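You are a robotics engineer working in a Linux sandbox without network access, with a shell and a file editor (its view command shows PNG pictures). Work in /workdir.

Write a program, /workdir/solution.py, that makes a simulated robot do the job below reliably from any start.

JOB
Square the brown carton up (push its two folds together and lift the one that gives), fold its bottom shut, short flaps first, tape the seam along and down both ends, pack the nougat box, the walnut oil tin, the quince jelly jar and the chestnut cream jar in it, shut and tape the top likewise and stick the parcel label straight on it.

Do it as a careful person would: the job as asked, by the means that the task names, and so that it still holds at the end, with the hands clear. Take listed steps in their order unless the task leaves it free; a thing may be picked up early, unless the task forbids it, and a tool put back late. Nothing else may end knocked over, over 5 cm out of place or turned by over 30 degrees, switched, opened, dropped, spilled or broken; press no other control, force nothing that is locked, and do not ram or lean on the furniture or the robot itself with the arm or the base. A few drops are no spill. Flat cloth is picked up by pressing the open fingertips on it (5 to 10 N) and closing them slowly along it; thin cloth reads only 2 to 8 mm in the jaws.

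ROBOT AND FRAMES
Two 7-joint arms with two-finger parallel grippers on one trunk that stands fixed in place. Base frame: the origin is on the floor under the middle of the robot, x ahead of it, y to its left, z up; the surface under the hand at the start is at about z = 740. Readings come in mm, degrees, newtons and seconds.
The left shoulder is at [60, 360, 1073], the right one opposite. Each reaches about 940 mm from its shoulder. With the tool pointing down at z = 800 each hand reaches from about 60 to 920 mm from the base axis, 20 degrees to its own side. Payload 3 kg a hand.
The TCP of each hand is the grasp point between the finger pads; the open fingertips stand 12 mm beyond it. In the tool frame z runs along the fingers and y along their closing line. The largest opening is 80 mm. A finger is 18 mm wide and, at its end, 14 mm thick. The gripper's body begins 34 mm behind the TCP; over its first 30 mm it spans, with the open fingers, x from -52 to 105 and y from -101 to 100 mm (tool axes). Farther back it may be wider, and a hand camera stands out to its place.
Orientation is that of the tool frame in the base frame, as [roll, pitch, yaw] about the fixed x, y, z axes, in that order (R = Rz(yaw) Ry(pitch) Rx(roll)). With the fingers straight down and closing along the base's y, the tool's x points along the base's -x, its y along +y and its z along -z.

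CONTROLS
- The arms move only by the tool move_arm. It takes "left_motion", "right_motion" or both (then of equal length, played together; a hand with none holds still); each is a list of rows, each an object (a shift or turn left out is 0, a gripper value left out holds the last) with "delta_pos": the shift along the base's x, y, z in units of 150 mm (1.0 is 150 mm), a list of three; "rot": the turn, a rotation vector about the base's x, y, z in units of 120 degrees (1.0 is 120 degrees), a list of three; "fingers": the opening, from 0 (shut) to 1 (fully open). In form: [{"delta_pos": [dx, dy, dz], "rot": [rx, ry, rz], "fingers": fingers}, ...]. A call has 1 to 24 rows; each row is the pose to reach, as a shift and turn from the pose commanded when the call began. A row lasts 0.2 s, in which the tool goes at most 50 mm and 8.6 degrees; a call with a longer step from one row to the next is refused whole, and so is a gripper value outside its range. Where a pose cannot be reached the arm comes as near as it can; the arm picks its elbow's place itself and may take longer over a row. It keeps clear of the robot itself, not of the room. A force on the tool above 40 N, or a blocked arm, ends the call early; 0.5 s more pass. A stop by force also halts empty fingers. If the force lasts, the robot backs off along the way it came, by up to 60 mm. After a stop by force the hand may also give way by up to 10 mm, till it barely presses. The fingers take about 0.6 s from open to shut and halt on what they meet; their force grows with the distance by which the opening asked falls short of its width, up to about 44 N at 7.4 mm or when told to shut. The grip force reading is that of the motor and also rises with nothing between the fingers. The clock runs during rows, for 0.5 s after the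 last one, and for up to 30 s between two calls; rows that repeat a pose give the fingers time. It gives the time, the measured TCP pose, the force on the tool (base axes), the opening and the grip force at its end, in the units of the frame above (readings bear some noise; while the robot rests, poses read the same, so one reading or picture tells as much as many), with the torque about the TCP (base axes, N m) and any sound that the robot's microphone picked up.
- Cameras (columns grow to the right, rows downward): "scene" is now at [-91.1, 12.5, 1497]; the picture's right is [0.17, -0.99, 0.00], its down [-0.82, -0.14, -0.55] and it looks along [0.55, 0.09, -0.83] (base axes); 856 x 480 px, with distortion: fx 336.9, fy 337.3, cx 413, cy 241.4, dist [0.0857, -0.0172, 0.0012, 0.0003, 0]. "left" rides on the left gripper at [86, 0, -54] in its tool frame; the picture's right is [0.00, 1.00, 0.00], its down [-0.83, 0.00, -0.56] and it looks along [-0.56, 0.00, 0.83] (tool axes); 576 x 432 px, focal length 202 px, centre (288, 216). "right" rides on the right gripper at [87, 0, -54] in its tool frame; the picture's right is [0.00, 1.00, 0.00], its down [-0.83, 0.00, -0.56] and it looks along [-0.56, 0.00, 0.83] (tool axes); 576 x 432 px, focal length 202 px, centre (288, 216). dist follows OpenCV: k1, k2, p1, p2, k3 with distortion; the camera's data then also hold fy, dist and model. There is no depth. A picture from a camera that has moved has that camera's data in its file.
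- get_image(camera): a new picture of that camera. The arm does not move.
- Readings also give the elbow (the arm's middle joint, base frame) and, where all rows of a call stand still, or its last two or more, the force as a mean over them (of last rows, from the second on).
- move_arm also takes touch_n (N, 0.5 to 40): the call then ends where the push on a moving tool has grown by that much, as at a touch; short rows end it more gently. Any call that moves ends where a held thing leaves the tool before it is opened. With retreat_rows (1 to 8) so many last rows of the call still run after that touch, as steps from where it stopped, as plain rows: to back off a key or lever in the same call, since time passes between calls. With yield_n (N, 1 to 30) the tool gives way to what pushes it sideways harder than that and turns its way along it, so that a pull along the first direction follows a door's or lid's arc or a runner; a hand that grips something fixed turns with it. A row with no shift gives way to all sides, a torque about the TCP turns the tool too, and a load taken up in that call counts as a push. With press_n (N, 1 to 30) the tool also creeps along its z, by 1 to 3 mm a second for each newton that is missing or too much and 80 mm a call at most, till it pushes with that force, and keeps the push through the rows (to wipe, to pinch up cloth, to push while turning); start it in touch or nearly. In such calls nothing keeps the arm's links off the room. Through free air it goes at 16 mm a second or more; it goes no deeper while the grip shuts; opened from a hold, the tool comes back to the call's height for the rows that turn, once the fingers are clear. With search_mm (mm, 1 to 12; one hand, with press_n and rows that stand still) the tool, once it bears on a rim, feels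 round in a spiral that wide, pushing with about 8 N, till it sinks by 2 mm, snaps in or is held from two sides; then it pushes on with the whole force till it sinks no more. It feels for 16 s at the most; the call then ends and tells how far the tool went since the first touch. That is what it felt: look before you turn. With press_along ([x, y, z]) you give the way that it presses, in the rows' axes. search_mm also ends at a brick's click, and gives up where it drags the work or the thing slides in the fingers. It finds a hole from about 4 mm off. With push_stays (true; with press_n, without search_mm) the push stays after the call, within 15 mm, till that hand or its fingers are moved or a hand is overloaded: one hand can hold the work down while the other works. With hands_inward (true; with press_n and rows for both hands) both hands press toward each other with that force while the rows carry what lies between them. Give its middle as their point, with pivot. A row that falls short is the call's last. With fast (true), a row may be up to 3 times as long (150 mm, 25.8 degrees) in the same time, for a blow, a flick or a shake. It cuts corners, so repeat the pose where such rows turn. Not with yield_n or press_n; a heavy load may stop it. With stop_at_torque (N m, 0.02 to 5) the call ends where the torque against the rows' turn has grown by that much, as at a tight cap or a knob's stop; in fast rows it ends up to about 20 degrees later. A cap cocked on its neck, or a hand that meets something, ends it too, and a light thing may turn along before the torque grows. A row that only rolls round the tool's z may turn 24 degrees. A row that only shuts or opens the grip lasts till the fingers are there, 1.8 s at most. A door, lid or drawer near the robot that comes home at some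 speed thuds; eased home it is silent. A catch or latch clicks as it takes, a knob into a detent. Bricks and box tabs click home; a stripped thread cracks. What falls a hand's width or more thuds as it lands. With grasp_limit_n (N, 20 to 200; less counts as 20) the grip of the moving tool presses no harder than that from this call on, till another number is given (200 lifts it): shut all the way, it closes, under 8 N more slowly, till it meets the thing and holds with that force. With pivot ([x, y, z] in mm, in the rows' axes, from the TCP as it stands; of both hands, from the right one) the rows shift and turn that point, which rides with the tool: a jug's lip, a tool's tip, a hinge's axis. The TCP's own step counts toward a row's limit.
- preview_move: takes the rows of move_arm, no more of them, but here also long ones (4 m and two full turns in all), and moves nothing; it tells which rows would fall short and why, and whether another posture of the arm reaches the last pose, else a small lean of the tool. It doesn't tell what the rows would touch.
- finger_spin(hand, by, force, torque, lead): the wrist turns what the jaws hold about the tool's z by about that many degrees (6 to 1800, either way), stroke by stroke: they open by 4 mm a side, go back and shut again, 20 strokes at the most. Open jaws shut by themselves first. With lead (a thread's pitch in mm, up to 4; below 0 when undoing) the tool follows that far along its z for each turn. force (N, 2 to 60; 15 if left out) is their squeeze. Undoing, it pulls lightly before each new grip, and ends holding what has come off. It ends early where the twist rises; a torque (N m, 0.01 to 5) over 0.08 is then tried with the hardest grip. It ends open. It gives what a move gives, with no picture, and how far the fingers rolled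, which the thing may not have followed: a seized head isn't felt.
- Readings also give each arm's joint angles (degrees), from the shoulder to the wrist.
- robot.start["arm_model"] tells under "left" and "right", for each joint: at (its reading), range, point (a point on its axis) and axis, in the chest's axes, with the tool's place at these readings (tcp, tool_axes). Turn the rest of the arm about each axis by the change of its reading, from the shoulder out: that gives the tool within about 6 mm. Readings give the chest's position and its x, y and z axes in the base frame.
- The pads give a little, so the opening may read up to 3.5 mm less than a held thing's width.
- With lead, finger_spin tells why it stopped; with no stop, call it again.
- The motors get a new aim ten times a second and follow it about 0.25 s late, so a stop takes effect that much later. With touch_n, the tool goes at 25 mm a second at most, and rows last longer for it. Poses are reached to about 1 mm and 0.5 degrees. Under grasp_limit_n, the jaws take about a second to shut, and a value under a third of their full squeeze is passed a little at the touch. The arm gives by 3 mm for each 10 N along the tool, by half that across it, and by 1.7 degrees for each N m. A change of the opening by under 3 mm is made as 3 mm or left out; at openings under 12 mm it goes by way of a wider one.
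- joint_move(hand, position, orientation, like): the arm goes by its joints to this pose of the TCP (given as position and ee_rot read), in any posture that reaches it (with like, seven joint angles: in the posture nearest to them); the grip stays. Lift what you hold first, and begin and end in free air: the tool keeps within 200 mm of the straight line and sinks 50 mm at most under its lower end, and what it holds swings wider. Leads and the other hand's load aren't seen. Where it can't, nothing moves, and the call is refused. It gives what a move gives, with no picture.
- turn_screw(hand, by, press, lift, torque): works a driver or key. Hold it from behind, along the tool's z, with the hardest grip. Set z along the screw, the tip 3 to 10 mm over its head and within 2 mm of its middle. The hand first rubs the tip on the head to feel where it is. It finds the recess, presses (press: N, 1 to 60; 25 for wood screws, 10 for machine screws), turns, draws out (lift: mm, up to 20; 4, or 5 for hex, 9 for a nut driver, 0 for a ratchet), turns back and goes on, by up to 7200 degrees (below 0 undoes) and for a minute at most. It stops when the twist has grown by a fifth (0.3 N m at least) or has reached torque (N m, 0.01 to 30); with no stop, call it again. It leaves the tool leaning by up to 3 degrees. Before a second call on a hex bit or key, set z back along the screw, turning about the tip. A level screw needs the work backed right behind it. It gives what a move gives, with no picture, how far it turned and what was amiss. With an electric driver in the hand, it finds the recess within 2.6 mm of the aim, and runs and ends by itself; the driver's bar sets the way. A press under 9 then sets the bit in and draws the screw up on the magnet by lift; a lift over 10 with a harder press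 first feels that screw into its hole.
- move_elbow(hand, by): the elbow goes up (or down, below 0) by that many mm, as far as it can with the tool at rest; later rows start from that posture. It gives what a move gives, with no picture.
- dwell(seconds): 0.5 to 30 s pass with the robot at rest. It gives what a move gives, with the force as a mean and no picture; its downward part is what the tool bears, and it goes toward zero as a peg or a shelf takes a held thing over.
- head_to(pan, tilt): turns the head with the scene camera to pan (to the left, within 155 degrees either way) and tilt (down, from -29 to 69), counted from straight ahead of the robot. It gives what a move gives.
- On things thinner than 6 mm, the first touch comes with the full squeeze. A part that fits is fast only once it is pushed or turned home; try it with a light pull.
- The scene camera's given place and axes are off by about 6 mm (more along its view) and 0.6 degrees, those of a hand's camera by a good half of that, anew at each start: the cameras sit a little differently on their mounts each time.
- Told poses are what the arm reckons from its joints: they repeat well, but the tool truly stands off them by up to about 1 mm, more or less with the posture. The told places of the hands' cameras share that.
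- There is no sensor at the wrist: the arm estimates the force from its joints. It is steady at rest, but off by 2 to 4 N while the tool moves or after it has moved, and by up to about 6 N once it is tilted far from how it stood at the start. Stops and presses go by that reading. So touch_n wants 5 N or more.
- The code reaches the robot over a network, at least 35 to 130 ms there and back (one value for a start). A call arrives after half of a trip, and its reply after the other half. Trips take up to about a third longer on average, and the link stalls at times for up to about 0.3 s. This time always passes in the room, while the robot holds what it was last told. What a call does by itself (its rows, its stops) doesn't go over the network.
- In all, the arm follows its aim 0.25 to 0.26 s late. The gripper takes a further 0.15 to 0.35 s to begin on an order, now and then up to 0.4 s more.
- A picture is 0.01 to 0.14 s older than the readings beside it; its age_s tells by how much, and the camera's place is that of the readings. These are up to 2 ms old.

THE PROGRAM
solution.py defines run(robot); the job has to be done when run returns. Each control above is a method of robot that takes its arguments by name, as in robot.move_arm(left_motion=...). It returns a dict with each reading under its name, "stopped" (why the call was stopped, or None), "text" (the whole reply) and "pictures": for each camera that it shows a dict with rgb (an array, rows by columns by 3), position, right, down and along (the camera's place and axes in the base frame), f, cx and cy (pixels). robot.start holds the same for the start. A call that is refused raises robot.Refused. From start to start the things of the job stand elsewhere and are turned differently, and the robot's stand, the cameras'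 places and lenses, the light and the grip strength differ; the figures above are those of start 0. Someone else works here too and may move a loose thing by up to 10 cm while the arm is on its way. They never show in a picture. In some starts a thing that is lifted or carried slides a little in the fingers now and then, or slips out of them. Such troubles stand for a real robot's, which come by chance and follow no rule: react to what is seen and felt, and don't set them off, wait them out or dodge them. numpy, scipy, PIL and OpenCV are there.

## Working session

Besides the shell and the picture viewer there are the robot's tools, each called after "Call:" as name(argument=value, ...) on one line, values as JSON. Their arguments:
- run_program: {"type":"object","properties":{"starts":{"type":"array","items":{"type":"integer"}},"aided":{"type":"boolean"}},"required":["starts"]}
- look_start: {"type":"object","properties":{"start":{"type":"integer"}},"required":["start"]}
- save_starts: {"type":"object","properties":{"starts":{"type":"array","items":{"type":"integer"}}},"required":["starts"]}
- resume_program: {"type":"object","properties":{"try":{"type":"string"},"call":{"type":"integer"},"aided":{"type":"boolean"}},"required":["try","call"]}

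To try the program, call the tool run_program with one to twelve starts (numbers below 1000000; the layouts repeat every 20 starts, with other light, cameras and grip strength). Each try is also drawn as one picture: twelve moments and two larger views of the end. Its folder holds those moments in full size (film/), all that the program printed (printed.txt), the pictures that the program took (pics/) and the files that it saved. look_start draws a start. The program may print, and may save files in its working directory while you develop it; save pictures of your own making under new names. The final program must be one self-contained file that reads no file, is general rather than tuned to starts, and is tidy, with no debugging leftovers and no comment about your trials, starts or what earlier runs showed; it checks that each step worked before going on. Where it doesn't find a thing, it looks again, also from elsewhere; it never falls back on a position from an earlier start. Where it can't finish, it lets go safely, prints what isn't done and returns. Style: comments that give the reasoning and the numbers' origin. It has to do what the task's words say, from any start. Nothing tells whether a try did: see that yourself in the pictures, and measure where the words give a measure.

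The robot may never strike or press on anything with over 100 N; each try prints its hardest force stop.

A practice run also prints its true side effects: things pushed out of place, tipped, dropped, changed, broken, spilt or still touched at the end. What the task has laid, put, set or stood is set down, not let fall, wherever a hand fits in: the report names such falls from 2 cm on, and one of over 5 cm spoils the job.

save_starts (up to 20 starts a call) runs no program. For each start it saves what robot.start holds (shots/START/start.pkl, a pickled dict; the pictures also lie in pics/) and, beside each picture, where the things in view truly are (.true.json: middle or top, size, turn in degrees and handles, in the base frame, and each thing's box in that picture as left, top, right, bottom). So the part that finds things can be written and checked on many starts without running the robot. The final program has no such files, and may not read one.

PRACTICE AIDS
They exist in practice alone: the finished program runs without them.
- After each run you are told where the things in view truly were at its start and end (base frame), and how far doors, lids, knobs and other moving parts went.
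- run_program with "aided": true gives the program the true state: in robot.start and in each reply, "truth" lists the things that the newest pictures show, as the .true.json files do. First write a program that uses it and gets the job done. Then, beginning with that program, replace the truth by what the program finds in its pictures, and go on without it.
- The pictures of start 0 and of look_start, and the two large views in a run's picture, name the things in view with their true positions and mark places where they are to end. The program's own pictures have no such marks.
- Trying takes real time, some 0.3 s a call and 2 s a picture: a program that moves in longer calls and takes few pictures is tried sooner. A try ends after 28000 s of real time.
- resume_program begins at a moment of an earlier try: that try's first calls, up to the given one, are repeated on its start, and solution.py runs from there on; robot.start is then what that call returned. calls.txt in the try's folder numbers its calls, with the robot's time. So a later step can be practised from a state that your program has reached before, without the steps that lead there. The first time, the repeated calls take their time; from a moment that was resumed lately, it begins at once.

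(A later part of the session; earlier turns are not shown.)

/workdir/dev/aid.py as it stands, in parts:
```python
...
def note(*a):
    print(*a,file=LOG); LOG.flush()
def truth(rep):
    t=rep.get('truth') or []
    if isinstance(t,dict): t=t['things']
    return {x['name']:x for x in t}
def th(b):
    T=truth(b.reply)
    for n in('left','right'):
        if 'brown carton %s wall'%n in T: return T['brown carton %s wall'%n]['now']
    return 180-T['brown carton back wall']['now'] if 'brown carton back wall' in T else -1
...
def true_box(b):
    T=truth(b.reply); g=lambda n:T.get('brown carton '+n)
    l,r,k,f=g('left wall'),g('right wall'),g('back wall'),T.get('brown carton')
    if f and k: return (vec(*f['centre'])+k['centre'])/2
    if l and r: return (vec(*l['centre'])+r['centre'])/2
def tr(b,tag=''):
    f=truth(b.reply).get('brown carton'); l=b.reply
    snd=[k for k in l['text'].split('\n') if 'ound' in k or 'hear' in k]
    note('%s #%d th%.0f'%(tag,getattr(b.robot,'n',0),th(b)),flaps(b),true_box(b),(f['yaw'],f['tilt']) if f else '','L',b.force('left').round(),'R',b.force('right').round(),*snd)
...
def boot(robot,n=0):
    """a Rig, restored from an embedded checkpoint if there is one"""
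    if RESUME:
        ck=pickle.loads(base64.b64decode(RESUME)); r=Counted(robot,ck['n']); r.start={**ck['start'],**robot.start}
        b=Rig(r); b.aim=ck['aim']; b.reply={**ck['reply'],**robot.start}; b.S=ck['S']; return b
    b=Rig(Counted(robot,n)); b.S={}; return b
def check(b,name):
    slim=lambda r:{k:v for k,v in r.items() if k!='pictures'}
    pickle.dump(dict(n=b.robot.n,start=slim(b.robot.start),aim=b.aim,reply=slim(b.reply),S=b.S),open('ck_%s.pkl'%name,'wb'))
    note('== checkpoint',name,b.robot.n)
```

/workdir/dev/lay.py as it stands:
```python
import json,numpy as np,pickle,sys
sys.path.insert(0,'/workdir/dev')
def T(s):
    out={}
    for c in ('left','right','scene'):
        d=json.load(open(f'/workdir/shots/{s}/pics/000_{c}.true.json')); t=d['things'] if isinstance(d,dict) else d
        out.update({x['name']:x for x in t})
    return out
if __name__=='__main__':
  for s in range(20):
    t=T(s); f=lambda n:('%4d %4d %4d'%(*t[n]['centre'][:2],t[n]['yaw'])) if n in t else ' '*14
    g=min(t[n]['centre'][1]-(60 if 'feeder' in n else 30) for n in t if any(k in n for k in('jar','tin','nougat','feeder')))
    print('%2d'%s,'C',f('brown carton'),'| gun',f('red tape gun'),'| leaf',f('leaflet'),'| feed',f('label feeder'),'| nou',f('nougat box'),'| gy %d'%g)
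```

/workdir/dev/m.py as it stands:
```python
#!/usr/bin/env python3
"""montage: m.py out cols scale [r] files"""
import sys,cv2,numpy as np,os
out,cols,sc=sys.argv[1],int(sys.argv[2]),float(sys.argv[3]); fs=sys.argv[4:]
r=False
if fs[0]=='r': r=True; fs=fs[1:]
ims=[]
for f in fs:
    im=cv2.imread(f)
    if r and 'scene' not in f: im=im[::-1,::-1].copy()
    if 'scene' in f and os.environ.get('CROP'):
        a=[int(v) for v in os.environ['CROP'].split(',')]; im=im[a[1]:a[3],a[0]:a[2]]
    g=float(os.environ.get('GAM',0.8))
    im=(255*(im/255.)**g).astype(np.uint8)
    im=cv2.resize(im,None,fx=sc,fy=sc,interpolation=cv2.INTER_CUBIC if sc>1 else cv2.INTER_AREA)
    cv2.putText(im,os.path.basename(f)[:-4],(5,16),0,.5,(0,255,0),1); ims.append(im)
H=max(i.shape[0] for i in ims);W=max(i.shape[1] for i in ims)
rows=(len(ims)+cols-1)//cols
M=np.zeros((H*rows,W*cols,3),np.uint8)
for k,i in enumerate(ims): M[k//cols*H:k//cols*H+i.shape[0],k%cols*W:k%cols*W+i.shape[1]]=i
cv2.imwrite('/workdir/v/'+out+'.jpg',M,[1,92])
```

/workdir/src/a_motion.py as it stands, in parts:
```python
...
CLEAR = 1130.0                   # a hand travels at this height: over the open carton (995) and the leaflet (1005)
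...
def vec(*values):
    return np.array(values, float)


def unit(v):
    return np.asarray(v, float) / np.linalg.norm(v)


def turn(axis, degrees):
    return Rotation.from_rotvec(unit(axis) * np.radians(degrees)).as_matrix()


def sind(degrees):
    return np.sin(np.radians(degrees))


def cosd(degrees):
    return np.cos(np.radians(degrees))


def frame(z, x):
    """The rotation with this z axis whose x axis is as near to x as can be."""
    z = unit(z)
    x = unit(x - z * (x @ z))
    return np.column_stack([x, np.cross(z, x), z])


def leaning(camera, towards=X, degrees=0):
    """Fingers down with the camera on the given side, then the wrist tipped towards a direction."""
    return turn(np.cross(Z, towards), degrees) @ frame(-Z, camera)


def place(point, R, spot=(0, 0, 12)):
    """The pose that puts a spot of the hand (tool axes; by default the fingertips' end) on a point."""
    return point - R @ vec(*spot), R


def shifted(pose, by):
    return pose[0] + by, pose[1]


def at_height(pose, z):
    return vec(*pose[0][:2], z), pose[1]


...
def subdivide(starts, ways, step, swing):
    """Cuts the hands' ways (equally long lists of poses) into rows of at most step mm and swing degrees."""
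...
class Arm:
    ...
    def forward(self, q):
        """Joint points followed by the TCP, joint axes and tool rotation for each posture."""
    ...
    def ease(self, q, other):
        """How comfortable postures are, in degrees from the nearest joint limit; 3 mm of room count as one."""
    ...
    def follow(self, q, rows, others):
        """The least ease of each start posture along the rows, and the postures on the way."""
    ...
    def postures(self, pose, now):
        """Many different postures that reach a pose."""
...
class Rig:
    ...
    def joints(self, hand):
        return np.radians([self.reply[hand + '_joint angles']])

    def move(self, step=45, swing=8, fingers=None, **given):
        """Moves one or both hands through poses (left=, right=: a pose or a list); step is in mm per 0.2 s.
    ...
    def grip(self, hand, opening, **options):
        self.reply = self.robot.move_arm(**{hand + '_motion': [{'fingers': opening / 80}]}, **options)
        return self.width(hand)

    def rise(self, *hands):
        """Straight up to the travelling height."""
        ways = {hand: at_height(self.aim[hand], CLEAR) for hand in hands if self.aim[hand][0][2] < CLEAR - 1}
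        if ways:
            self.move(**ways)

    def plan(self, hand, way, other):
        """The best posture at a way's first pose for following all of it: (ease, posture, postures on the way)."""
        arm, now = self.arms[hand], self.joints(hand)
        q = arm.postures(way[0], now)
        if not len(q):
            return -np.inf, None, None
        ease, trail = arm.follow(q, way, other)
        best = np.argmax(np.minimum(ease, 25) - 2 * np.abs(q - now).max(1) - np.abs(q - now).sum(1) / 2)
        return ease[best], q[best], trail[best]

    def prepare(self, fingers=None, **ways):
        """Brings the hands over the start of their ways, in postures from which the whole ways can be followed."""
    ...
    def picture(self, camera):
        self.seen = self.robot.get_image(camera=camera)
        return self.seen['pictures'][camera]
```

View /workdir/v/all.jpg

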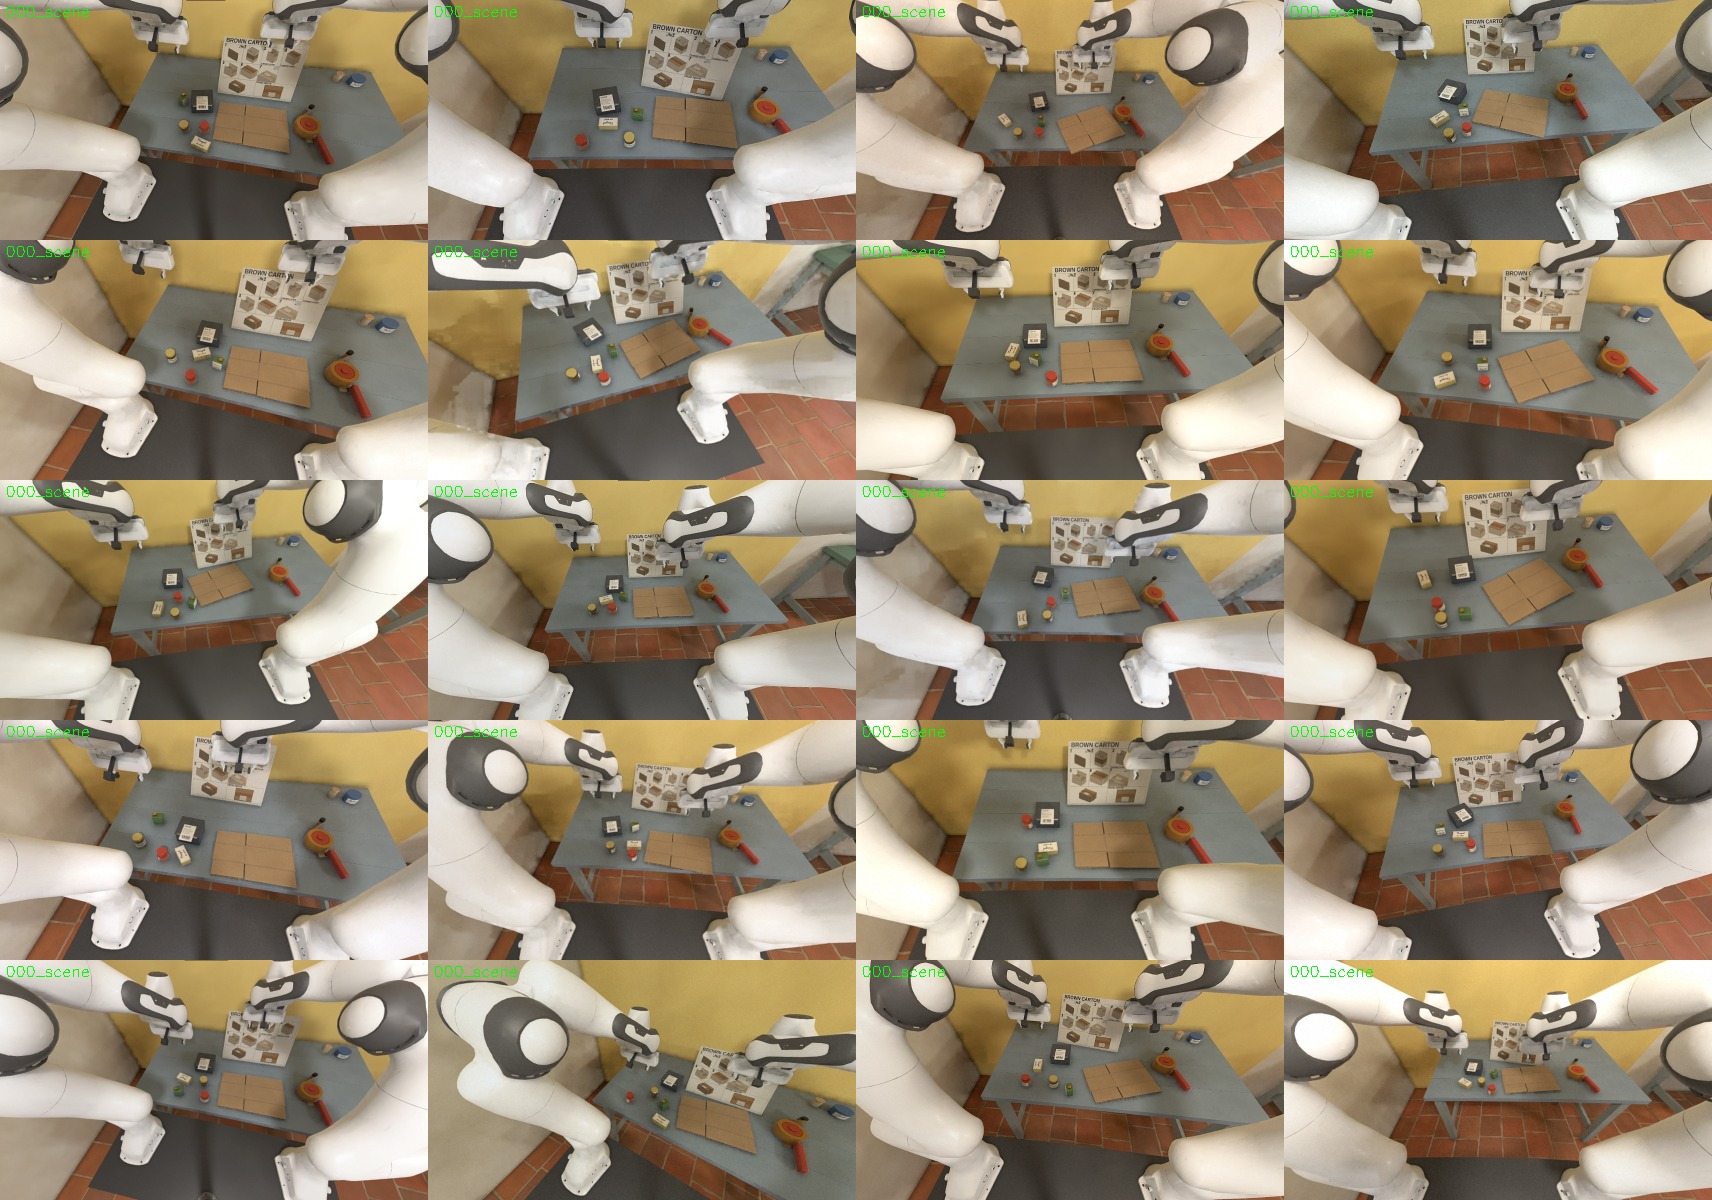

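```bash
cd /workdir && cat > dev/f4.py <<'EOF'
def run(robot):
    b=boot(robot,69)
    if 'dry' in str(type(robot)).lower(): c=vec(486.5,-243,817); t=77
    else: c=true_box(b); t=th(b)
    u=turn(Z,-89)@X; w=np.cross(Z,u); d=u*cosd(t)+Z*sind(t)
    edge=c+w*127; edge[2]=740
    mid=c-u*111.7-w*(123-13)+d*15
    R=frame(w*cosd(22)-d*sind(22),d)
    def at(a,lift=0):
        Q=turn(u,-a); return edge+Q@(mid-edge)+Z*lift-w*78*a/90,Q@R
    pre=shifted(at(0),-R[:,2]*45)
    arc=[at(a,1*(0<a<90)) for a in np.linspace(0,90,19)]
    b.prepare(fingers=30,left=[pre]+arc)
    b.move(left=pre); b.move(left=arc[0],step=10); b.picture('left')
    note(b.grip('left',0)); tr(b,'pinched')
    for i in range(3,19,3):
        b.move(left=arc[i-2:i+1],swing=4); tr(b,'a%d'%(i*5))
    b.grip('left',30); tr(b,'open')
    b.move(left=shifted(arc[-1],-arc[-1][1][:,2]*50),step=10); b.rise('left'); tr(b,'up')
    check(b,'up'); b.picture('scene')
EOF
dev/mk src/a_motion.py dev/aid.py dev/f4.py; python3 dev/dry.py 6
```

```text
plan left -448 [ 98.   1. -19. 122. -74.  74. -74.]
  File "/workdir/solution.py", line 333, in run
    b.prepare(fingers=30,left=[pre]+arc)
    ~~~~~~~~~^^^^^^^^^^^^^^^^^^^^^^^^^^^
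  File "/workdir/solution.py", line 253, in prepare
    raise Trouble(f'the {hand} arm has no posture for this step')
<run_path>.Trouble: the left arm has no posture for this step
```

```bash
cd /workdir && cat >> dev/aid.py <<'EOF'
def explain(b,hand,way,other=None,top=3):
    arm=b.arms[hand]; rows=subdivide({hand:way[0]},{hand:way},60,12)[hand]
    q=arm.postures(way[0],b.joints(hand))
    if not len(q): note('plan: unreachable start'); return
    e,trail=arm.follow(q,rows,[other]*len(rows))
    for i in np.argsort(-e)[:top]:
        es=arm.ease(trail[i],other); k=np.argmin(es)
        note('plan?',hand,round(e[i]),'first',np.degrees(trail[i][0]).round(),'worst row %d/%d'%(k,len(rows)),round(es[k]),np.degrees(trail[i][k]).round())
EOF
sed -i 's/    b.prepare(fingers=30,left=\[pre\]+arc)/    explain(b,"left",[pre]+arc); explain(b,"left",[at_height(pre,CLEAR),pre]+arc); b.prepare(fingers=30,left=[pre]+arc)/' dev/f4.py; dev/mk src/a_motion.py dev/aid.py dev/f4.py; python3 dev/dry.py 6
```

```text
plan? left -447 first [102.  35. -26. 121. -75.  56. -45.] worst row 1/20 -1 [ 99.  39. -28. 119. -78.  52. -44.]
plan? left -447 first [105.  36. -29. 121. -74.  55. -46.] worst row 1/20 -1 [101.  40. -31. 119. -77.  51. -44.]
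plan? left -448 first [ 95.  33. -19. 121. -78.  60. -45.] worst row 1/20 -1 [ 92.  37. -21. 119. -82.  56. -44.]
plan? left -448 first [ 98.   1. -19. 122. -74.  74. -74.] worst row 6/25 -1 [ 92.  37. -21. 119. -82.  56. -43.]
plan? left -448 first [114.   1. -35. 122. -74.  74. -74.] worst row 6/25 -1 [104.  41. -34. 119. -75.  49. -45.]
plan? left -450 first [ 93.   1. -15. 122. -74.  74. -74.] worst row 6/25 -1 [ 88.  36. -17. 119. -83.  58. -43.]
plan left -448 [ 98.   1. -19. 122. -74.  74. -74.]
  File "/workdir/solution.py", line 341, in run
    explain(b,"left",[pre]+arc); explain(b,"left",[at_height(pre,CLEAR),pre]+arc); b.prepare(fingers=30,left=[pre]+arc)
                                                                                   ~~~~~~~~~^^^^^^^^^^^^^^^^^^^^^^^^^^^
  File "/workdir/solution.py", line 253, in prepare
    raise Trouble(f'the {hand} arm has no posture for this step')
<run_path>.Trouble: the left arm has no posture for this step
```

```bash
cd /workdir && python3 - <<'EOF'
import re
s=open('dev/aid.py').read()
s=s.replace("        es=arm.ease(trail[i],other); k=np.argmin(es)\n","        miss=np.linalg.norm(arm.forward(trail[i])[0][:,7]-np.array([r[0] for r in rows]),axis=1)\n        es=np.minimum(arm.ease(trail[i],other),40-20*miss); k=np.argmin(es)\n").replace("np.degrees(trail[i][k]).round())","np.degrees(trail[i][k]).round(),rows[k][0],rows[k][1][:,2])")
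open('dev/aid.py','w').write(s)
EOF
dev/mk src/a_motion.py dev/aid.py dev/f4.py; python3 dev/dry.py 6 | head -3
```

```text
plan? left -447 first [102.  35. -26. 121. -75.  56. -45.] worst row 19/20 -659 [  38.   77.    1.    6.    9.  116. -150.] [ 625.2 -132.2  977. ] [-0.4  0.1 -0.9]
plan? left -447 first [105.  36. -29. 121. -74.  55. -46.] worst row 19/20 -661 [  37.   77.    1.    6.    9.  116. -150.] [ 625.2 -132.2  977. ] [-0.4  0.1 -0.9]
plan? left -448 first [ 95.  33. -19. 121. -78.  60. -45.] worst row 19/20 -656 [  38.   77.    3.    6.    7.  116. -150.] [ 625.2 -132.2  977. ] [-0.4  0.1 -0.9]Exception ignored on flushing sys.stdout:
BrokenPipeError: [Errno 32] Broken pipe
```

```bash
cd /workdir && sed -i 's/-w\*78\*a\/90/-w*205*a\/90/; s/explain(b,"left",\[pre\]+arc); explain(b,"left",\[at_height(pre,CLEAR),pre\]+arc); //' dev/f4.py; dev/mk src/a_motion.py dev/aid.py dev/f4.py; python3 dev/dry.py 6
```

```text
plan left -1 [ 67.   1.  12. 122. -74.  74. -74.]
```

Call:
resume_program(try="028_start6", call=69, aided=true)

```text
start 6: the program ran to its end; ended at 171 s after 17 calls; force stops 0; side effects: none; picture: runs/038_start6/film.png
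truly, at the start (base frame, mm): brown carton middle [485.0, -125.0, 742.0], turned -90.0 degrees; nougat box middle [549.0, 222.0, 757.0], turned -14.0 degrees; brown carton inside top [440.0, -125.0, 818.0], turned -90.0 degrees; walnut oil tin middle [487.0, 105.0, 773.0], turned -118.0 degrees; quince jelly jar middle [373.0, 29.0, 771.0], turned -16.0 degrees; chestnut cream jar middle [436.0, 193.0, 771.0], turned 61.0 degrees; parcel label middle [593.0, 110.0, 815.0], turned -90.0 degrees; brown carton back top flap middle [574.0, -275.0, 751.0], turned to 0.0 degrees (shut 90.0, open 0.0); brown carton back wall middle [485.0, -275.0, 751.0], turned to 178.0 degrees (shut 90.0, open 0.0); label feeder middle [631.0, 110.0, 777.0], turned -90.0 degrees; leaflet middle [834.0, -200.0, 873.0], turned -90.0 degrees; brown carton front top flap middle [574.0, -125.0, 742.0], turned to 0.0 degrees (shut 90.0, open 0.0); brown carton left top flap middle [570.0, -90.0, 748.0], turned to 0.0 degrees (shut 90.0, open 0.0); brown carton back bottom flap middle [396.0, -275.0, 751.0], turned to 0.0 degrees (shut 90.0, open 0.0); brown carton left wall middle [485.0, -90.0, 748.0], turned to 2.0 degrees (shut 90.0, open 0.0); red tape gun middle [514.0, -526.0, 769.0], turned 10.0 degrees
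truly, at the end (base frame, mm): brown carton middle [422.0, -196.0, 866.0], turned -139.0 degrees; nougat box middle [549.0, 222.0, 757.0], turned -14.0 degrees; walnut oil tin middle [487.0, 105.0, 773.0], turned -118.0 degrees; quince jelly jar middle [373.0, 29.0, 771.0], turned -16.0 degrees; chestnut cream jar middle [436.0, 193.0, 771.0], turned 61.0 degrees; parcel label middle [593.0, 110.0, 815.0], turned -90.0 degrees; brown carton back bottom flap middle [531.0, -304.0, 955.0], turned to -0.2 degrees (shut 90.0, open 0.0); brown carton right bottom flap middle [393.0, -324.0, 951.0], turned to -0.0 degrees (shut 90.0, open 0.0); brown carton back wall middle [531.0, -304.0, 866.0], turned to 86.3 degrees (shut 90.0, open 0.0); brown carton right wall middle [393.0, -324.0, 866.0], turned to 93.7 degrees (shut 90.0, open 0.0); brown carton left bottom flap middle [560.0, -176.0, 951.0], turned to 1.2 degrees (shut 90.0, open 0.0); brown carton front bottom flap middle [422.0, -196.0, 955.0], turned to -0.1 degrees (shut 90.0, open 0.0); brown carton back top flap middle [531.0, -304.0, 778.0], turned to -0.0 degrees (shut 90.0, open 0.0); brown carton right top flap middle [393.0, -323.0, 782.0], turned to 0.8 degrees (shut 90.0, open 0.0); brown carton left wall middle [560.0, -176.0, 866.0], turned to 93.7 degrees (shut 90.0, open 0.0); brown carton front top flap middle [423.0, -197.0, 778.0], turned to 1.8 degrees (shut 90.0, open 0.0)
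truly, parts that move: brown carton back top flap turns from 90 (shut) to 0 (open) degrees: 0 at the start, 0 to 0 on the way, -0 at the end; brown carton back wall turns from 90 (shut) to 0 (open) degrees: 178 at the start, 81.1 to 178 on the way, 86.3 at the end; brown carton front top flap turns from 90 (shut) to 0 (open) degrees: 0 at the start, 0 to 1.8 on the way, 1.8 at the end; brown carton left top flap turns from 90 (shut) to 0 (open) degrees: 0 at the start, -0.7 to 0 on the way, -0.7 at the end; brown carton back bottom flap turns from 90 (shut) to 0 (open) degrees: 0 at the start, -6.8 to 1 on the way, -0.2 at the end; brown carton left wall turns from 90 (shut) to 0 (open) degrees: 2 at the start, 2 to 98.9 on the way, 93.7 at the end; brown carton right wall turns from 90 (shut) to 0 (open) degrees: 76.8 at the start, 76.8 to 98.9 on the way, 93.7 at the end; brown carton right bottom flap turns from 90 (shut) to 0 (open) degrees: -0 at the start, -0 to -0 on the way, -0 at the end
```

```bash
cd /workdir && dev/lg2; R=$(ls -d runs/* | tail -1); python3 dev/m.py a 2 0.8 $(ls $R/pics/*.png | tail -2)
```

```text
runs/038_start6
plan left -1 [-19. -42.  84. 126. -36.  44. -93.]
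swing left [-19. -40.  84. 126. -38.  45. -92.] None
3.5
pinched #76 th77 l-0 r-0 f0 b0 / l0 r-0 b0 [ 486.5 -243.   817. ] (-89.0, 0) L [-2.  3. -2.] R [-0.  0.  1.]
a15 #77 th77 l-1 r-0 f0 b0 / r-0 b0 [ 478.5 -242.5  846.5] (-88.0, 15) L [-0.  2. -3.] R [-0.  0.  1.]
a30 #78 th77 l-2 r-0 f0 b0 / r-0 b0 [ 476.5 -242.   870. ] (-88.0, 30) L [-3.  1. -4.] R [-1.  0.  1.]
a45 #79 th82 l-1 r-0 f0 b0 / r0 b0 [ 475.5 -243.5  882. ] (-92.0, 40) L [-1.  3. -1.] R [-0. -0.  4.]
a60 #80 th90 l-1 r-0 f0 b0 / r2 b0 [ 489.5 -245.5  891. ] (-100.0, 42) L [-3.  2.  1.] R [1. 2. 5.]
a75 #81 th91 l2 r-0 f0 b1 / r2 b0 [ 494.  -249.5  890. ] (-108.0, 49) L [-4. -0.  1.] R [ 6.  0. 11.]
a90 #82 th99 l1 r-0 f0 b-7 / r1 b0 [ 479. -253.  881.] (-116.0, 65) L [-2. -0. 19.] R [1. 2. 1.]
open #83 th94 l1 r-0 f-0 b-0 / l-1 b-0 [ 476.5 -250.   866. ] (-139.0, 90) L [-1. -1. -1.] R [-0.  1.  2.]
up #85 th94 l1 r-0 f-0 b-0 / r1 b-0 [ 476.5 -250.   866. ] (-139.0, 90) L [0. 1. 0.] R [0. 1. 2.]
== checkpoint up 85
86 171.1 s get_image
```

View /workdir/v/a.jpg

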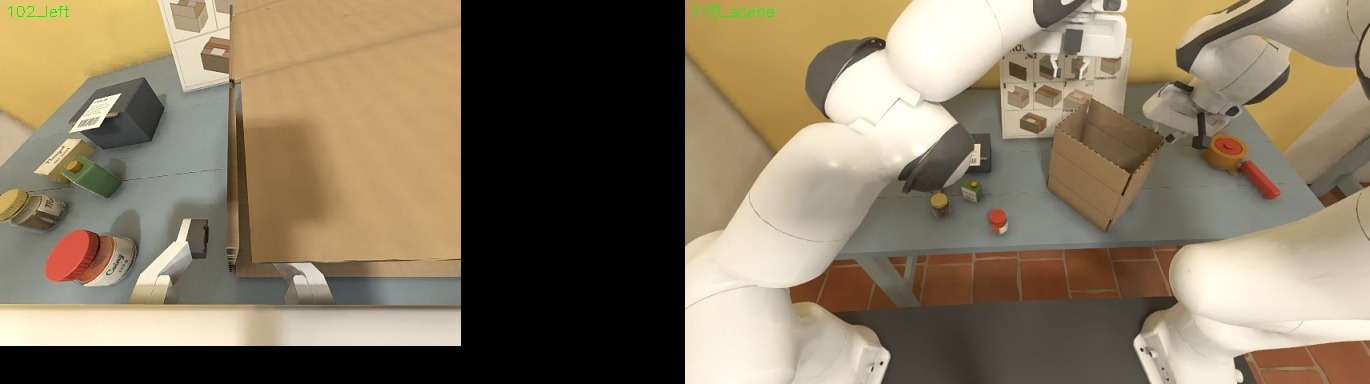

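```bash
cd /workdir && sed -i 's/    b.prepare(fingers=30,left=\[pre\]+arc)/    b.prepare(right=[(vec(450,-600,CLEAR),leaning(-X))]); b.prepare(fingers=30,left=[pre]+arc)/' dev/f4.py; dev/mk src/a_motion.py dev/aid.py dev/f4.py; python3 dev/dry.py 6
```

```text
plan right 24 [  1. -20. -29. 129. -10.  70. -23.]
plan left -1 [ 67.   1.  12. 122. -74.  74. -74.]
```

Call:
resume_program(try="028_start6", call=69, aided=true)

```text
start 6: the program ran to its end; ended at 174 s after 19 calls; force stops 0; side effects: none; picture: runs/039_start6/film.png
truly, at the start (base frame, mm): brown carton middle [485.0, -125.0, 742.0], turned -90.0 degrees; nougat box middle [549.0, 222.0, 757.0], turned -14.0 degrees; brown carton inside top [440.0, -125.0, 818.0], turned -90.0 degrees; walnut oil tin middle [487.0, 105.0, 773.0], turned -118.0 degrees; quince jelly jar middle [373.0, 29.0, 771.0], turned -16.0 degrees; chestnut cream jar middle [436.0, 193.0, 771.0], turned 61.0 degrees; parcel label middle [593.0, 110.0, 815.0], turned -90.0 degrees; brown carton back top flap middle [574.0, -275.0, 751.0], turned to 0.0 degrees (shut 90.0, open 0.0); brown carton back wall middle [485.0, -275.0, 751.0], turned to 178.0 degrees (shut 90.0, open 0.0); label feeder middle [631.0, 110.0, 777.0], turned -90.0 degrees; leaflet middle [834.0, -200.0, 873.0], turned -90.0 degrees; brown carton front top flap middle [574.0, -125.0, 742.0], turned to 0.0 degrees (shut 90.0, open 0.0); brown carton left top flap middle [570.0, -90.0, 748.0], turned to 0.0 degrees (shut 90.0, open 0.0); brown carton back bottom flap middle [396.0, -275.0, 751.0], turned to 0.0 degrees (shut 90.0, open 0.0); brown carton left wall middle [485.0, -90.0, 748.0], turned to 2.0 degrees (shut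 90.0, open 0.0); red tape gun middle [514.0, -526.0, 769.0], turned 10.0 degrees
truly, at the end (base frame, mm): brown carton middle [420.0, -227.0, 866.0], turned -84.0 degrees; nougat box middle [549.0, 222.0, 757.0], turned -14.0 degrees; brown carton inside top [496.0, -218.0, 911.0], turned -84.0 degrees; walnut oil tin middle [487.0, 105.0, 773.0], turned -118.0 degrees; quince jelly jar middle [373.0, 29.0, 771.0], turned -16.0 degrees; chestnut cream jar middle [436.0, 193.0, 771.0], turned 61.0 degrees; parcel label middle [593.0, 110.0, 815.0], turned -90.0 degrees; brown carton left bottom flap middle [483.0, -131.0, 951.0], turned to -0.1 degrees (shut 90.0, open 0.0); brown carton front bottom flap middle [420.0, -227.0, 955.0], turned to 0.0 degrees (shut 90.0, open 0.0); brown carton back bottom flap middle [570.0, -258.0, 955.0], turned to 0.0 degrees (shut 90.0, open 0.0); brown carton left wall middle [483.0, -131.0, 866.0], turned to 71.4 degrees (shut 90.0, open 0.0); brown carton right bottom flap middle [506.0, -354.0, 951.0], turned to -0.0 degrees (shut 90.0, open 0.0); brown carton back wall middle [570.0, -258.0, 866.0], turned to 108.6 degrees (shut 90.0, open 0.0); brown carton right wall middle [507.0, -354.0, 866.0], turned to 71.4 degrees (shut 90.0, open 0.0); brown carton left top flap middle [483.0, -131.0, 782.0], turned to 0.0 degrees (shut 90.0, open 0.0); brown carton front top flap middle [420.0, -227.0, 778.0], turned to 0.7 degrees (shut 90.0, open 0.0)
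truly, parts that move: brown carton back top flap turns from 90 (shut) to 0 (open) degrees: 0 at the start, 0 to 0.1 on the way, 0.1 at the end; brown carton back wall turns from 90 (shut) to 0 (open) degrees: 178 at the start, 102.7 to 178 on the way, 108.6 at the end; brown carton front top flap turns from 90 (shut) to 0 (open) degrees: 0 at the start, 0 to 0.7 on the way, 0.7 at the end; brown carton left top flap turns from 90 (shut) to 0 (open) degrees: 0 at the start, 0 to 0 on the way, 0 at the end; brown carton back bottom flap turns from 90 (shut) to 0 (open) degrees: 0 at the start, 0 to 0 on the way, 0 at the end; brown carton left wall turns from 90 (shut) to 0 (open) degrees: 2 at the start, 2 to 77.3 on the way, 71.4 at the end; brown carton right wall turns from 90 (shut) to 0 (open) degrees: 76.8 at the start, 71.4 to 76.8 on the way, 71.4 at the end; brown carton right bottom flap turns from 90 (shut) to 0 (open) degrees: -0 at the start, -0 to -0 on the way, -0 at the end
```

```bash
cd /workdir && dev/lg2
```

```text
runs/039_start6
plan right 24 [-28. -18.  -3. 129.  -1.  69. -31.]
swing right [-28. -18.  -4. 129.  -1.  69. -31.] None
plan left -1 [-19. -42.  84. 126. -36.  44. -93.]
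swing left [-19. -40.  84. 126. -39.  45. -92.] None
3.5
pinched #78 th77 l-0 r-0 f0 b0 / l0 f0 b0 [ 486.5 -243.   817. ] (-89.0, 0) L [-1.  0. -2.] R [-1.  0.  1.]
a15 #79 th77 l-2 r-0 f0 b0 / l0 f1 b0 [ 479.5 -241.5  846.5] (-87.0, 15) L [-2.  2. -4.] R [-1.  1.  1.]
a30 #80 th77 l-2 r-0 f0 b0 / l0 f1 b0 [ 477.  -242.   869.5] (-87.0, 30) L [-0.  1. -1.] R [-1.  1.  1.]
a45 #81 th76 l-2 r-0 f0 b0 / l0 f1 b0 [ 478.5 -242.   883.5] (-87.0, 45) L [ 0.  2. -2.] R [-2.  1.  0.]
a60 #82 th75 l-2 r-0 f0 b0 / l0 f1 b0 [ 484.5 -242.   888. ] (-86.0, 60) L [-1.  1. -3.] R [-1.  2.  1.]
a75 #83 th73 l-2 r-0 f0 b0 / l0 f1 b0 [ 491.  -242.   882.5] (-85.0, 75) L [-1.  0. -2.] R [-0. -0.  1.]
a90 #84 th71 l-0 r-0 f0 b0 / l0 f1 b0 [ 495.  -242.5  866. ] (-84.0, 90) L [-0.  2.  2.] R [-1.  1.  1.]
open #85 th71 l-0 r-0 f0 b0 / l0 f1 b0 [ 495.  -242.5  866. ] (-84.0, 90) L [ 0.  1. -0.] R [-0.  1.  1.]
up #87 th71 l-0 r-0 f0 b0 / l0 f1 [ 495.  -242.5  866. ] (-84.0, 90) L [-2.  1. -2.] R [-0.  1.  0.]
== checkpoint up 87
88 174.0 s get_image
```

```bash
cd /workdir && cat >> dev/aid.py <<'EOF'
KNOWN={}
def walls(b):
    """true centre, direction left->right wall, direction front->back wall"""
    KNOWN.update(truth(b.reply)); g=lambda n:vec(*KNOWN['brown carton'+n]['centre'])
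    return (g(' left wall')+g(' right wall'))/2,unit(g(' right wall')-g(' left wall')),unit(g(' back wall')-g(''))
EOF
cat > dev/f5.py <<'EOF'
def run(robot):
    b=boot(robot)
    c=vec(495,-242.5,866); u=turn(Z,-84)@X; d=turn(Z,71.4)@u
    def fold(hand,side,top):
        n=unit(np.cross(d,Z))*side     # outward
        H=c+u*side*110+Z*47
        R=leaning(-d,d,20)
        def P(a,k): 
            n_a=unit(n+(u*side-n)*min(a/30,1))
            return place(H+n_a*(-76*sind(a)+3.5*cosd(a)-3)+Z*(76*cosd(a)+3.5*sind(a)-k)-d*10,R,(-9,0,12))
        way=[P(0,-15)]+[P(a,np.interp(a,[0,20,40],[2,2,0])) for a in range(0,top+1,5)]
        b.prepare(fingers=0,**{hand:way}); b.move(**{hand:way[0]}); tr(b,'pre')
        b.move(**{hand:way[1]},step=3); tr(b,'touch')
        for i in range(2,len(way),3):
            b.move(**{hand:way[i:i+3]},step=4); tr(b,'a%d'%(5*(i+1)))
        b.picture('scene')
        b.move(**{hand:way[:9:-1]},step=8); b.rise(hand); tr(b,'off')
    b.prepare(left=[(vec(450,200,CLEAR),leaning(-X))])
    fold('right',1,105)
    b.picture('scene'); check(b,'one')
EOF
dev/rs 39 up src/a_motion.py dev/aid.py dev/f5.py
```

```text
039_start6 call 87
```

Call:
resume_program(try="039_start6", call=87, aided=true)

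```text
start 6: the program ran to its end; ended at 202 s after 16 calls; force stops 0; side effects: none; picture: runs/040_start6/film.png
truly, at the start (base frame, mm): brown carton middle [485.0, -125.0, 742.0], turned -90.0 degrees; nougat box middle [549.0, 222.0, 757.0], turned -14.0 degrees; brown carton inside top [440.0, -125.0, 818.0], turned -90.0 degrees; walnut oil tin middle [487.0, 105.0, 773.0], turned -118.0 degrees; quince jelly jar middle [373.0, 29.0, 771.0], turned -16.0 degrees; chestnut cream jar middle [436.0, 193.0, 771.0], turned 61.0 degrees; parcel label middle [593.0, 110.0, 815.0], turned -90.0 degrees; brown carton back top flap middle [574.0, -275.0, 751.0], turned to 0.0 degrees (shut 90.0, open 0.0); brown carton back wall middle [485.0, -275.0, 751.0], turned to 178.0 degrees (shut 90.0, open 0.0); label feeder middle [631.0, 110.0, 777.0], turned -90.0 degrees; leaflet middle [834.0, -200.0, 873.0], turned -90.0 degrees; brown carton front top flap middle [574.0, -125.0, 742.0], turned to 0.0 degrees (shut 90.0, open 0.0); brown carton left top flap middle [570.0, -90.0, 748.0], turned to 0.0 degrees (shut 90.0, open 0.0); brown carton back bottom flap middle [396.0, -275.0, 751.0], turned to 0.0 degrees (shut 90.0, open 0.0); brown carton left wall middle [485.0, -90.0, 748.0], turned to 2.0 degrees (shut 90.0, open 0.0); red tape gun middle [514.0, -526.0, 769.0], turned 10.0 degrees
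truly, at the end (base frame, mm): brown carton middle [432.0, -235.0, 866.0], turned -91.0 degrees; nougat box middle [549.0, 222.0, 757.0], turned -14.0 degrees; brown carton inside top [508.0, -236.0, 911.0], turned -91.0 degrees; walnut oil tin middle [487.0, 105.0, 773.0], turned -118.0 degrees; quince jelly jar middle [373.0, 29.0, 771.0], turned -16.0 degrees; chestnut cream jar middle [436.0, 193.0, 771.0], turned 61.0 degrees; parcel label middle [593.0, 110.0, 815.0], turned -90.0 degrees; brown carton front bottom flap middle [432.0, -235.0, 955.0], turned to 0.0 degrees (shut 90.0, open 0.0); brown carton right bottom flap middle [508.0, -321.0, 936.0], turned to 54.0 degrees (shut 90.0, open 0.0); brown carton back bottom flap middle [586.0, -245.0, 955.0], turned to -1.5 degrees (shut 90.0, open 0.0); brown carton left bottom flap middle [510.0, -128.0, 951.0], turned to -0.1 degrees (shut 90.0, open 0.0); brown carton back wall middle [585.0, -245.0, 866.0], turned to 93.0 degrees (shut 90.0, open 0.0); brown carton left wall middle [510.0, -128.0, 866.0], turned to 87.0 degrees (shut 90.0, open 0.0); brown carton right top flap middle [506.0, -352.0, 782.0], turned to -0.0 degrees (shut 90.0, open 0.0); brown carton front top flap middle [432.0, -235.0, 778.0], turned to 0.8 degrees (shut 90.0, open 0.0); brown carton back top flap middle [584.0, -245.0, 778.0], turned to 0.8 degrees (shut 90.0, open 0.0)
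truly, parts that move: brown carton back top flap turns from 90 (shut) to 0 (open) degrees: 0 at the start, -0.1 to 0.8 on the way, 0.8 at the end; brown carton back wall turns from 90 (shut) to 0 (open) degrees: 178 at the start, 92.6 to 178 on the way, 93 at the end; brown carton front top flap turns from 90 (shut) to 0 (open) degrees: 0 at the start, 0 to 6.3 on the way, 0.8 at the end; brown carton left top flap turns from 90 (shut) to 0 (open) degrees: 0 at the start, 0 to 0 on the way, 0 at the end; brown carton back bottom flap turns from 90 (shut) to 0 (open) degrees: 0 at the start, -3.7 to 0 on the way, -1.5 at the end; brown carton left wall turns from 90 (shut) to 0 (open) degrees: 2 at the start, 2 to 87.4 on the way, 87 at the end; brown carton right wall turns from 90 (shut) to 0 (open) degrees: 76.8 at the start, 71.4 to 87.4 on the way, 87 at the end; brown carton right bottom flap turns from 90 (shut) to 0 (open) degrees: -0 at the start, -0 to 105.4 on the way, 54 at the end
```

```bash
cd /workdir && dev/lg2; R=$(ls -d runs/* | tail -1); python3 dev/m.py a 2 0.8 $(ls $R/pics/*.png | tail -2)
```

```text
runs/040_start6
plan left 24 [-64. -69.  57. 130.  53.  99. -23.]
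swing left [-61. -65.  58. 130.  50.  96. -21.] None
plan right 24 [-23. -10.  21. 118.   7.  91.   8.]
swing right [-20. -10.  18. 118.   7.  91.   9.] None
pre #91 th71 l-0 r-0 f0 b0 / r-0 b0 [ 495.  -242.5  866. ] (-84.0, 90) L [-0. -0. -1.] R [-0.  1.  2.]
touch #92 th71 l-0 r0 f0 b0 / r-0 b0 [ 495.  -242.5  866. ] (-84.0, 90) L [ 1.  0. -2.] R [-1. -0.  6.]
a15 #93 th76 l-0 r11 f0 b-0 / r-0 b0 [ 495. -237.  866.] (-84.0, 90) L [ 1.  1. -2.] R [-0. -2.  7.]
a30 #94 th80 l-0 r22 f0 b-1 / r-0 b-0 [ 491.  -231.5  866. ] (-84.0, 90) L [ 1.  0. -2.] R [ 2. -2. 11.]
a45 #95 th81 l-0 r38 f0 b-4 / r-0 f6 [ 489.5 -231.5  866.5] (-84.0, 90) L [ 1.  0. -2.] R [ 2.  2. 11.]
a60 #96 th86 l-0 r57 f0 b-2 / r-0 f3 [ 502.5 -235.   869. ] (-89.0, 90) L [ 2.  0. -3.] R [0. 2. 6.]
a75 #97 th87 l-0 r73 f0 b-2 / r-0 f2 [ 507.  -237.5  868. ] (-91.0, 90) L [ 2. -0. -3.] R [-1.  2.  5.]
a90 #98 th87 l-0 r88 f0 b-2 / r-0 f1 [ 507. -239.  866.] (-91.0, 90) L [ 0.  1. -2.] R [-0. -1.  3.]
a105 #99 th87 l-0 r105 f0 b-2 / r-0 f1 [ 508. -239.  866.] (-91.0, 90) L [ 1.  1. -2.] R [-1. -0.  5.]
off #102 th87 l-0 r54 f0 b-2 / r-0 f1 [ 508.5 -240.   866. ] (-91.0, 90) L [-0.  0. -0.] R [1. 2. 1.]
== checkpoint one 103
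103 202.4 s get_image
```

View /workdir/v/a.jpg

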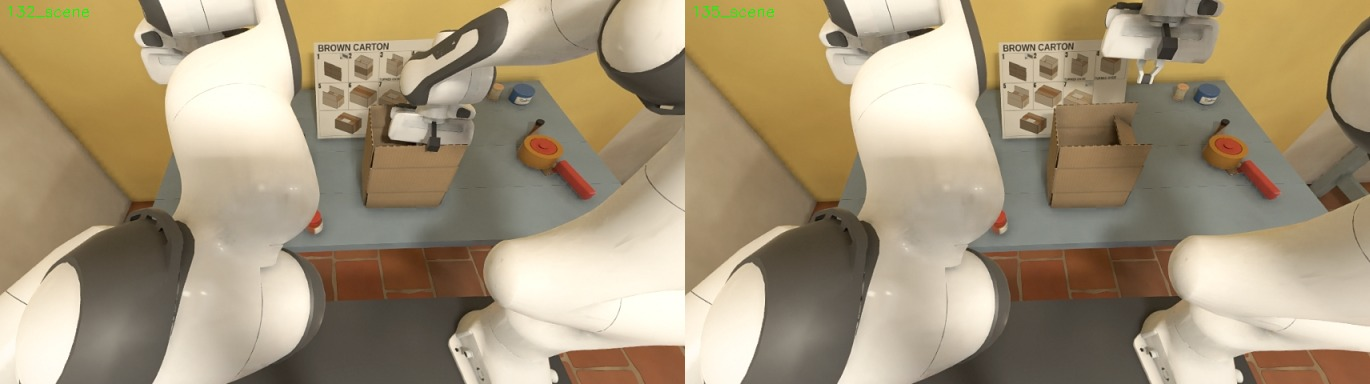

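```bash
cd /workdir && python3 - <<'EOF'
s=open('src/a_motion.py').read()
s=s.replace("        best = np.argmax(np.minimum(ease, 25) - 2 * np.abs(q - now).max(1) - np.abs(q - now).sum(1) / 2)\n",
"        awkward = np.abs(q[:, 2]) + np.abs(q[:, 4]) / 2      # the elbow or wrist is turned out to the side\n        best = np.argmax(np.minimum(ease, 20) - 4 * awkward - np.abs(q - now).sum(1) / 2)\n")
open('src/a_motion.py','w').write(s)
EOF
cat > dev/f5.py <<'EOF'
def run(robot):
    b=boot(robot)
    c=vec(508.5,-240,866); u=turn(Z,-91)@X; v=np.cross(Z,u)
    def edge(H,n,a,k): return H+n*(-76*sind(a)+3.5*cosd(a))+Z*(76*cosd(a)+3.5*sind(a)-k)
    def play(hand,way,tag):
        b.move(**{hand:way[0]}); b.move(**{hand:way[1]},step=3); tr(b,'touch')
        for i in range(2,len(way),6):
            b.move(**{hand:way[i:i+6]},step=4); tr(b,tag+'%d'%(5*(i+4)))
    K=lambda a:np.interp(a,[0,15,30],[1.5,1.5,0])
    R=leaning(-v,v,20)
    way=[place(edge(c-u*110+Z*47,-u,a,k)+u*3+v*10,R,(-9,0,12)) for a,k in [(0,-15)]+[(a,K(a)) for a in range(0,106,5)]]
    b.move(right=at_height(way[0],CLEAR)); play('right',way,'l')
    b.move(right=way[:9:-1],step=8)
    hold=place(c+v*15+Z*50.5,R,(-9,0,12))
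    b.move(right=shifted(hold,Z*75),fingers=80); tr(b,'over')
    b.move(right=hold,step=5); tr(b,'held'); check(b,'held')
    out=unit(-u-v); RL=leaning(out,out,30)
    way=[place(edge(c-u*75-v*75+Z*51,-v,a,k)-v*np.interp(a,[30,90],[0,22]),RL,(-9,0,12)) for a,k in [(0,-15)]+[(a,K(a)) for a in range(0,91,5)]]
    b.prepare(fingers=0,left=way); play('left',way,'f'); b.picture('scene'); check(b,'front')
    b.rise('right'); tr(b,'R off')
    b.move(left=way[:6:-1],step=8); b.rise('left'); tr(b,'L off'); b.picture('scene')
    check(b,'three')
EOF
dev/rs 40 one src/a_motion.py dev/aid.py dev/f5.py
```

```text
040_start6 call 103
```

Call:
resume_program(try="040_start6", call=103, aided=true)

```text
start 6: the program crashed; ended at 228 s after 11 calls; force stops 0; side effects: pc carton left bottom is still touched; pc carton back bottom is still touched; pc carton right bottom is still touched; picture: runs/041_start6/film.png
truly, at the start (base frame, mm): brown carton middle [485.0, -125.0, 742.0], turned -90.0 degrees; nougat box middle [549.0, 222.0, 757.0], turned -14.0 degrees; brown carton inside top [440.0, -125.0, 818.0], turned -90.0 degrees; walnut oil tin middle [487.0, 105.0, 773.0], turned -118.0 degrees; quince jelly jar middle [373.0, 29.0, 771.0], turned -16.0 degrees; chestnut cream jar middle [436.0, 193.0, 771.0], turned 61.0 degrees; parcel label middle [593.0, 110.0, 815.0], turned -90.0 degrees; brown carton back top flap middle [574.0, -275.0, 751.0], turned to 0.0 degrees (shut 90.0, open 0.0); brown carton back wall middle [485.0, -275.0, 751.0], turned to 178.0 degrees (shut 90.0, open 0.0); label feeder middle [631.0, 110.0, 777.0], turned -90.0 degrees; leaflet middle [834.0, -200.0, 873.0], turned -90.0 degrees; brown carton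 front top flap middle [574.0, -125.0, 742.0], turned to 0.0 degrees (shut 90.0, open 0.0); brown carton left top flap middle [570.0, -90.0, 748.0], turned to 0.0 degrees (shut 90.0, open 0.0); brown carton back bottom flap middle [396.0, -275.0, 751.0], turned to 0.0 degrees (shut 90.0, open 0.0); brown carton left wall middle [485.0, -90.0, 748.0], turned to 2.0 degrees (shut 90.0, open 0.0); red tape gun middle [514.0, -526.0, 769.0], turned 10.0 degrees
truly, at the end (base frame, mm): brown carton middle [437.0, -246.0, 866.0], turned -91.0 degrees; nougat box middle [549.0, 222.0, 757.0], turned -14.0 degrees; brown carton inside top [514.0, -247.0, 911.0], turned -91.0 degrees; walnut oil tin middle [487.0, 105.0, 773.0], turned -118.0 degrees; quince jelly jar middle [373.0, 29.0, 771.0], turned -16.0 degrees; chestnut cream jar middle [436.0, 193.0, 771.0], turned 61.0 degrees; parcel label middle [593.0, 110.0, 815.0], turned -90.0 degrees; brown carton left bottom flap middle [515.0, -174.0, 915.0], turned to 86.9 degrees (shut 90.0, open 0.0); brown carton back bottom flap middle [594.0, -249.0, 955.0], turned to -4.9 degrees (shut 90.0, open 0.0); brown carton right bottom flap middle [513.0, -321.0, 915.0], turned to 87.0 degrees (shut 90.0, open 0.0); brown carton front bottom flap middle [437.0, -246.0, 955.0], turned to -0.3 degrees (shut 90.0, open 0.0); brown carton back wall middle [591.0, -249.0, 866.0], turned to 90.1 degrees (shut 90.0, open 0.0); brown carton left wall middle [516.0, -135.0, 866.0], turned to 89.9 degrees (shut 90.0, open 0.0); brown carton right wall middle [512.0, -359.0, 866.0], turned to 89.9 degrees (shut 90.0, open 0.0); brown carton back top flap middle [589.0, -249.0, 778.0], turned to 2.2 degrees (shut 90.0, open 0.0);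 brown carton front top flap middle [437.0, -246.0, 778.0], turned to 0.4 degrees (shut 90.0, open 0.0)
truly, parts that move: brown carton back top flap turns from 90 (shut) to 0 (open) degrees: 0 at the start, 0 to 2.5 on the way, 2.2 at the end; brown carton back wall turns from 90 (shut) to 0 (open) degrees: 178 at the start, 90.1 to 178 on the way, 90.1 at the end; brown carton front top flap turns from 90 (shut) to 0 (open) degrees: 0 at the start, 0 to 6 on the way, 0.4 at the end; brown carton left top flap turns from 90 (shut) to 0 (open) degrees: 0 at the start, 0 to 0 on the way, -0 at the end; brown carton back bottom flap turns from 90 (shut) to 0 (open) degrees: 0 at the start, -5.3 to 0 on the way, -4.9 at the end; brown carton left wall turns from 90 (shut) to 0 (open) degrees: 2 at the start, 2 to 89.9 on the way, 89.9 at the end; brown carton left bottom flap turns from 90 (shut) to 0 (open) degrees: -0.1 at the start, -0.1 to 102.7 on the way, 86.9 at the end; brown carton front bottom flap turns from 90 (shut) to 0 (open) degrees: 0 at the start, -0.3 to 0 on the way, -0.3 at the end
Traceback (most recent call last):
  File "solution.py", line 354, in run
    b.prepare(fingers=0,left=way); play('left',way,'f'); b.picture('scene'); check(b,'front')
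    ~~~~~~~~~^^^^^^^^^^^^^^^^^^^^
  File "solution.py", line 256, in prepare
    self.swing_to(hand, starts[hand], chosen[hand])
    ~~~~~~~~~~~~~^^^^^^^^^^^^^^^^^^^^^^^^^^^^^^^^^^
  File "solution.py", line 263, in swing_to
    self.reply = self.robot.joint_move(hand=hand, position=list(pose[0]), orientation=list(angles),
                 ~~~~~~~~~~~~~~~~~~~~~^^^^^^^^^^^^^^^^^^^^^^^^^^^^^^^^^^^^^^^^^^^^^^^^^^^^^^^^^^^^^
  File "solution.py", line 306, in f
    out=getattr(s.r,k)(**kw); s.n+=1; return out
Refused: it found no way there; nothing moved
```

```bash
cd /workdir && dev/lg2; R=$(ls -d runs/* | tail -1); python3 dev/m.py a 2 0.8 $(ls $R/pics/*.png | tail -2)
```

```text
runs/041_start6
touch #106 th87 l-0 r54 f0 b-2 / l0 b1 [ 507.5 -240.   867. ] (-91.0, 90) L [ 0.  0. -1.] R [-2. -1.  5.]
l30 #107 th88 l24 r54 f0 b-2 / l0 f0 b2 [ 508.5 -246.5  866. ] (-91.0, 90) L [ 0. -0. -1.] R [-2.  0.  7.]
l60 #108 th88 l57 r54 f0 b-2 / l0 b2 [ 509.5 -244.5  868. ] (-91.0, 90) L [ 1. -0. -2.] R [-0. -1.  7.]
l90 #109 th87 l88 r54 f0 b-4 / l-0 b2 [ 509.5 -241.5  866.5] (-91.0, 90) L [ 1.  0. -2.] R [-0.  1.  5.]
l120 #110 th87 l103 r69 f0 b-5 / l-0 b2 [ 510.5 -240.5  866. ] (-92.0, 90) L [ 1.  0. -2.] R [-1. -1.  6.]
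over #112 th87 l52 r54 f0 b-2 / f0 b2 [ 512.5 -241.5  866. ] (-91.0, 90) L [-0.  1. -1.] R [ 0. -0.  1.]
held #113 th90 l87 r87 f-0 b-5 / l-0 f0 b2 [ 514.  -247.5  866.5] (-91.0, 90) L [-1. -1. -1.] R [-1.  2.  5.]
== checkpoint held 113
plan left 7 [ 55.  -1.   1. 121.  -9.  30.  16.]
113 227.4 s move_arm
```

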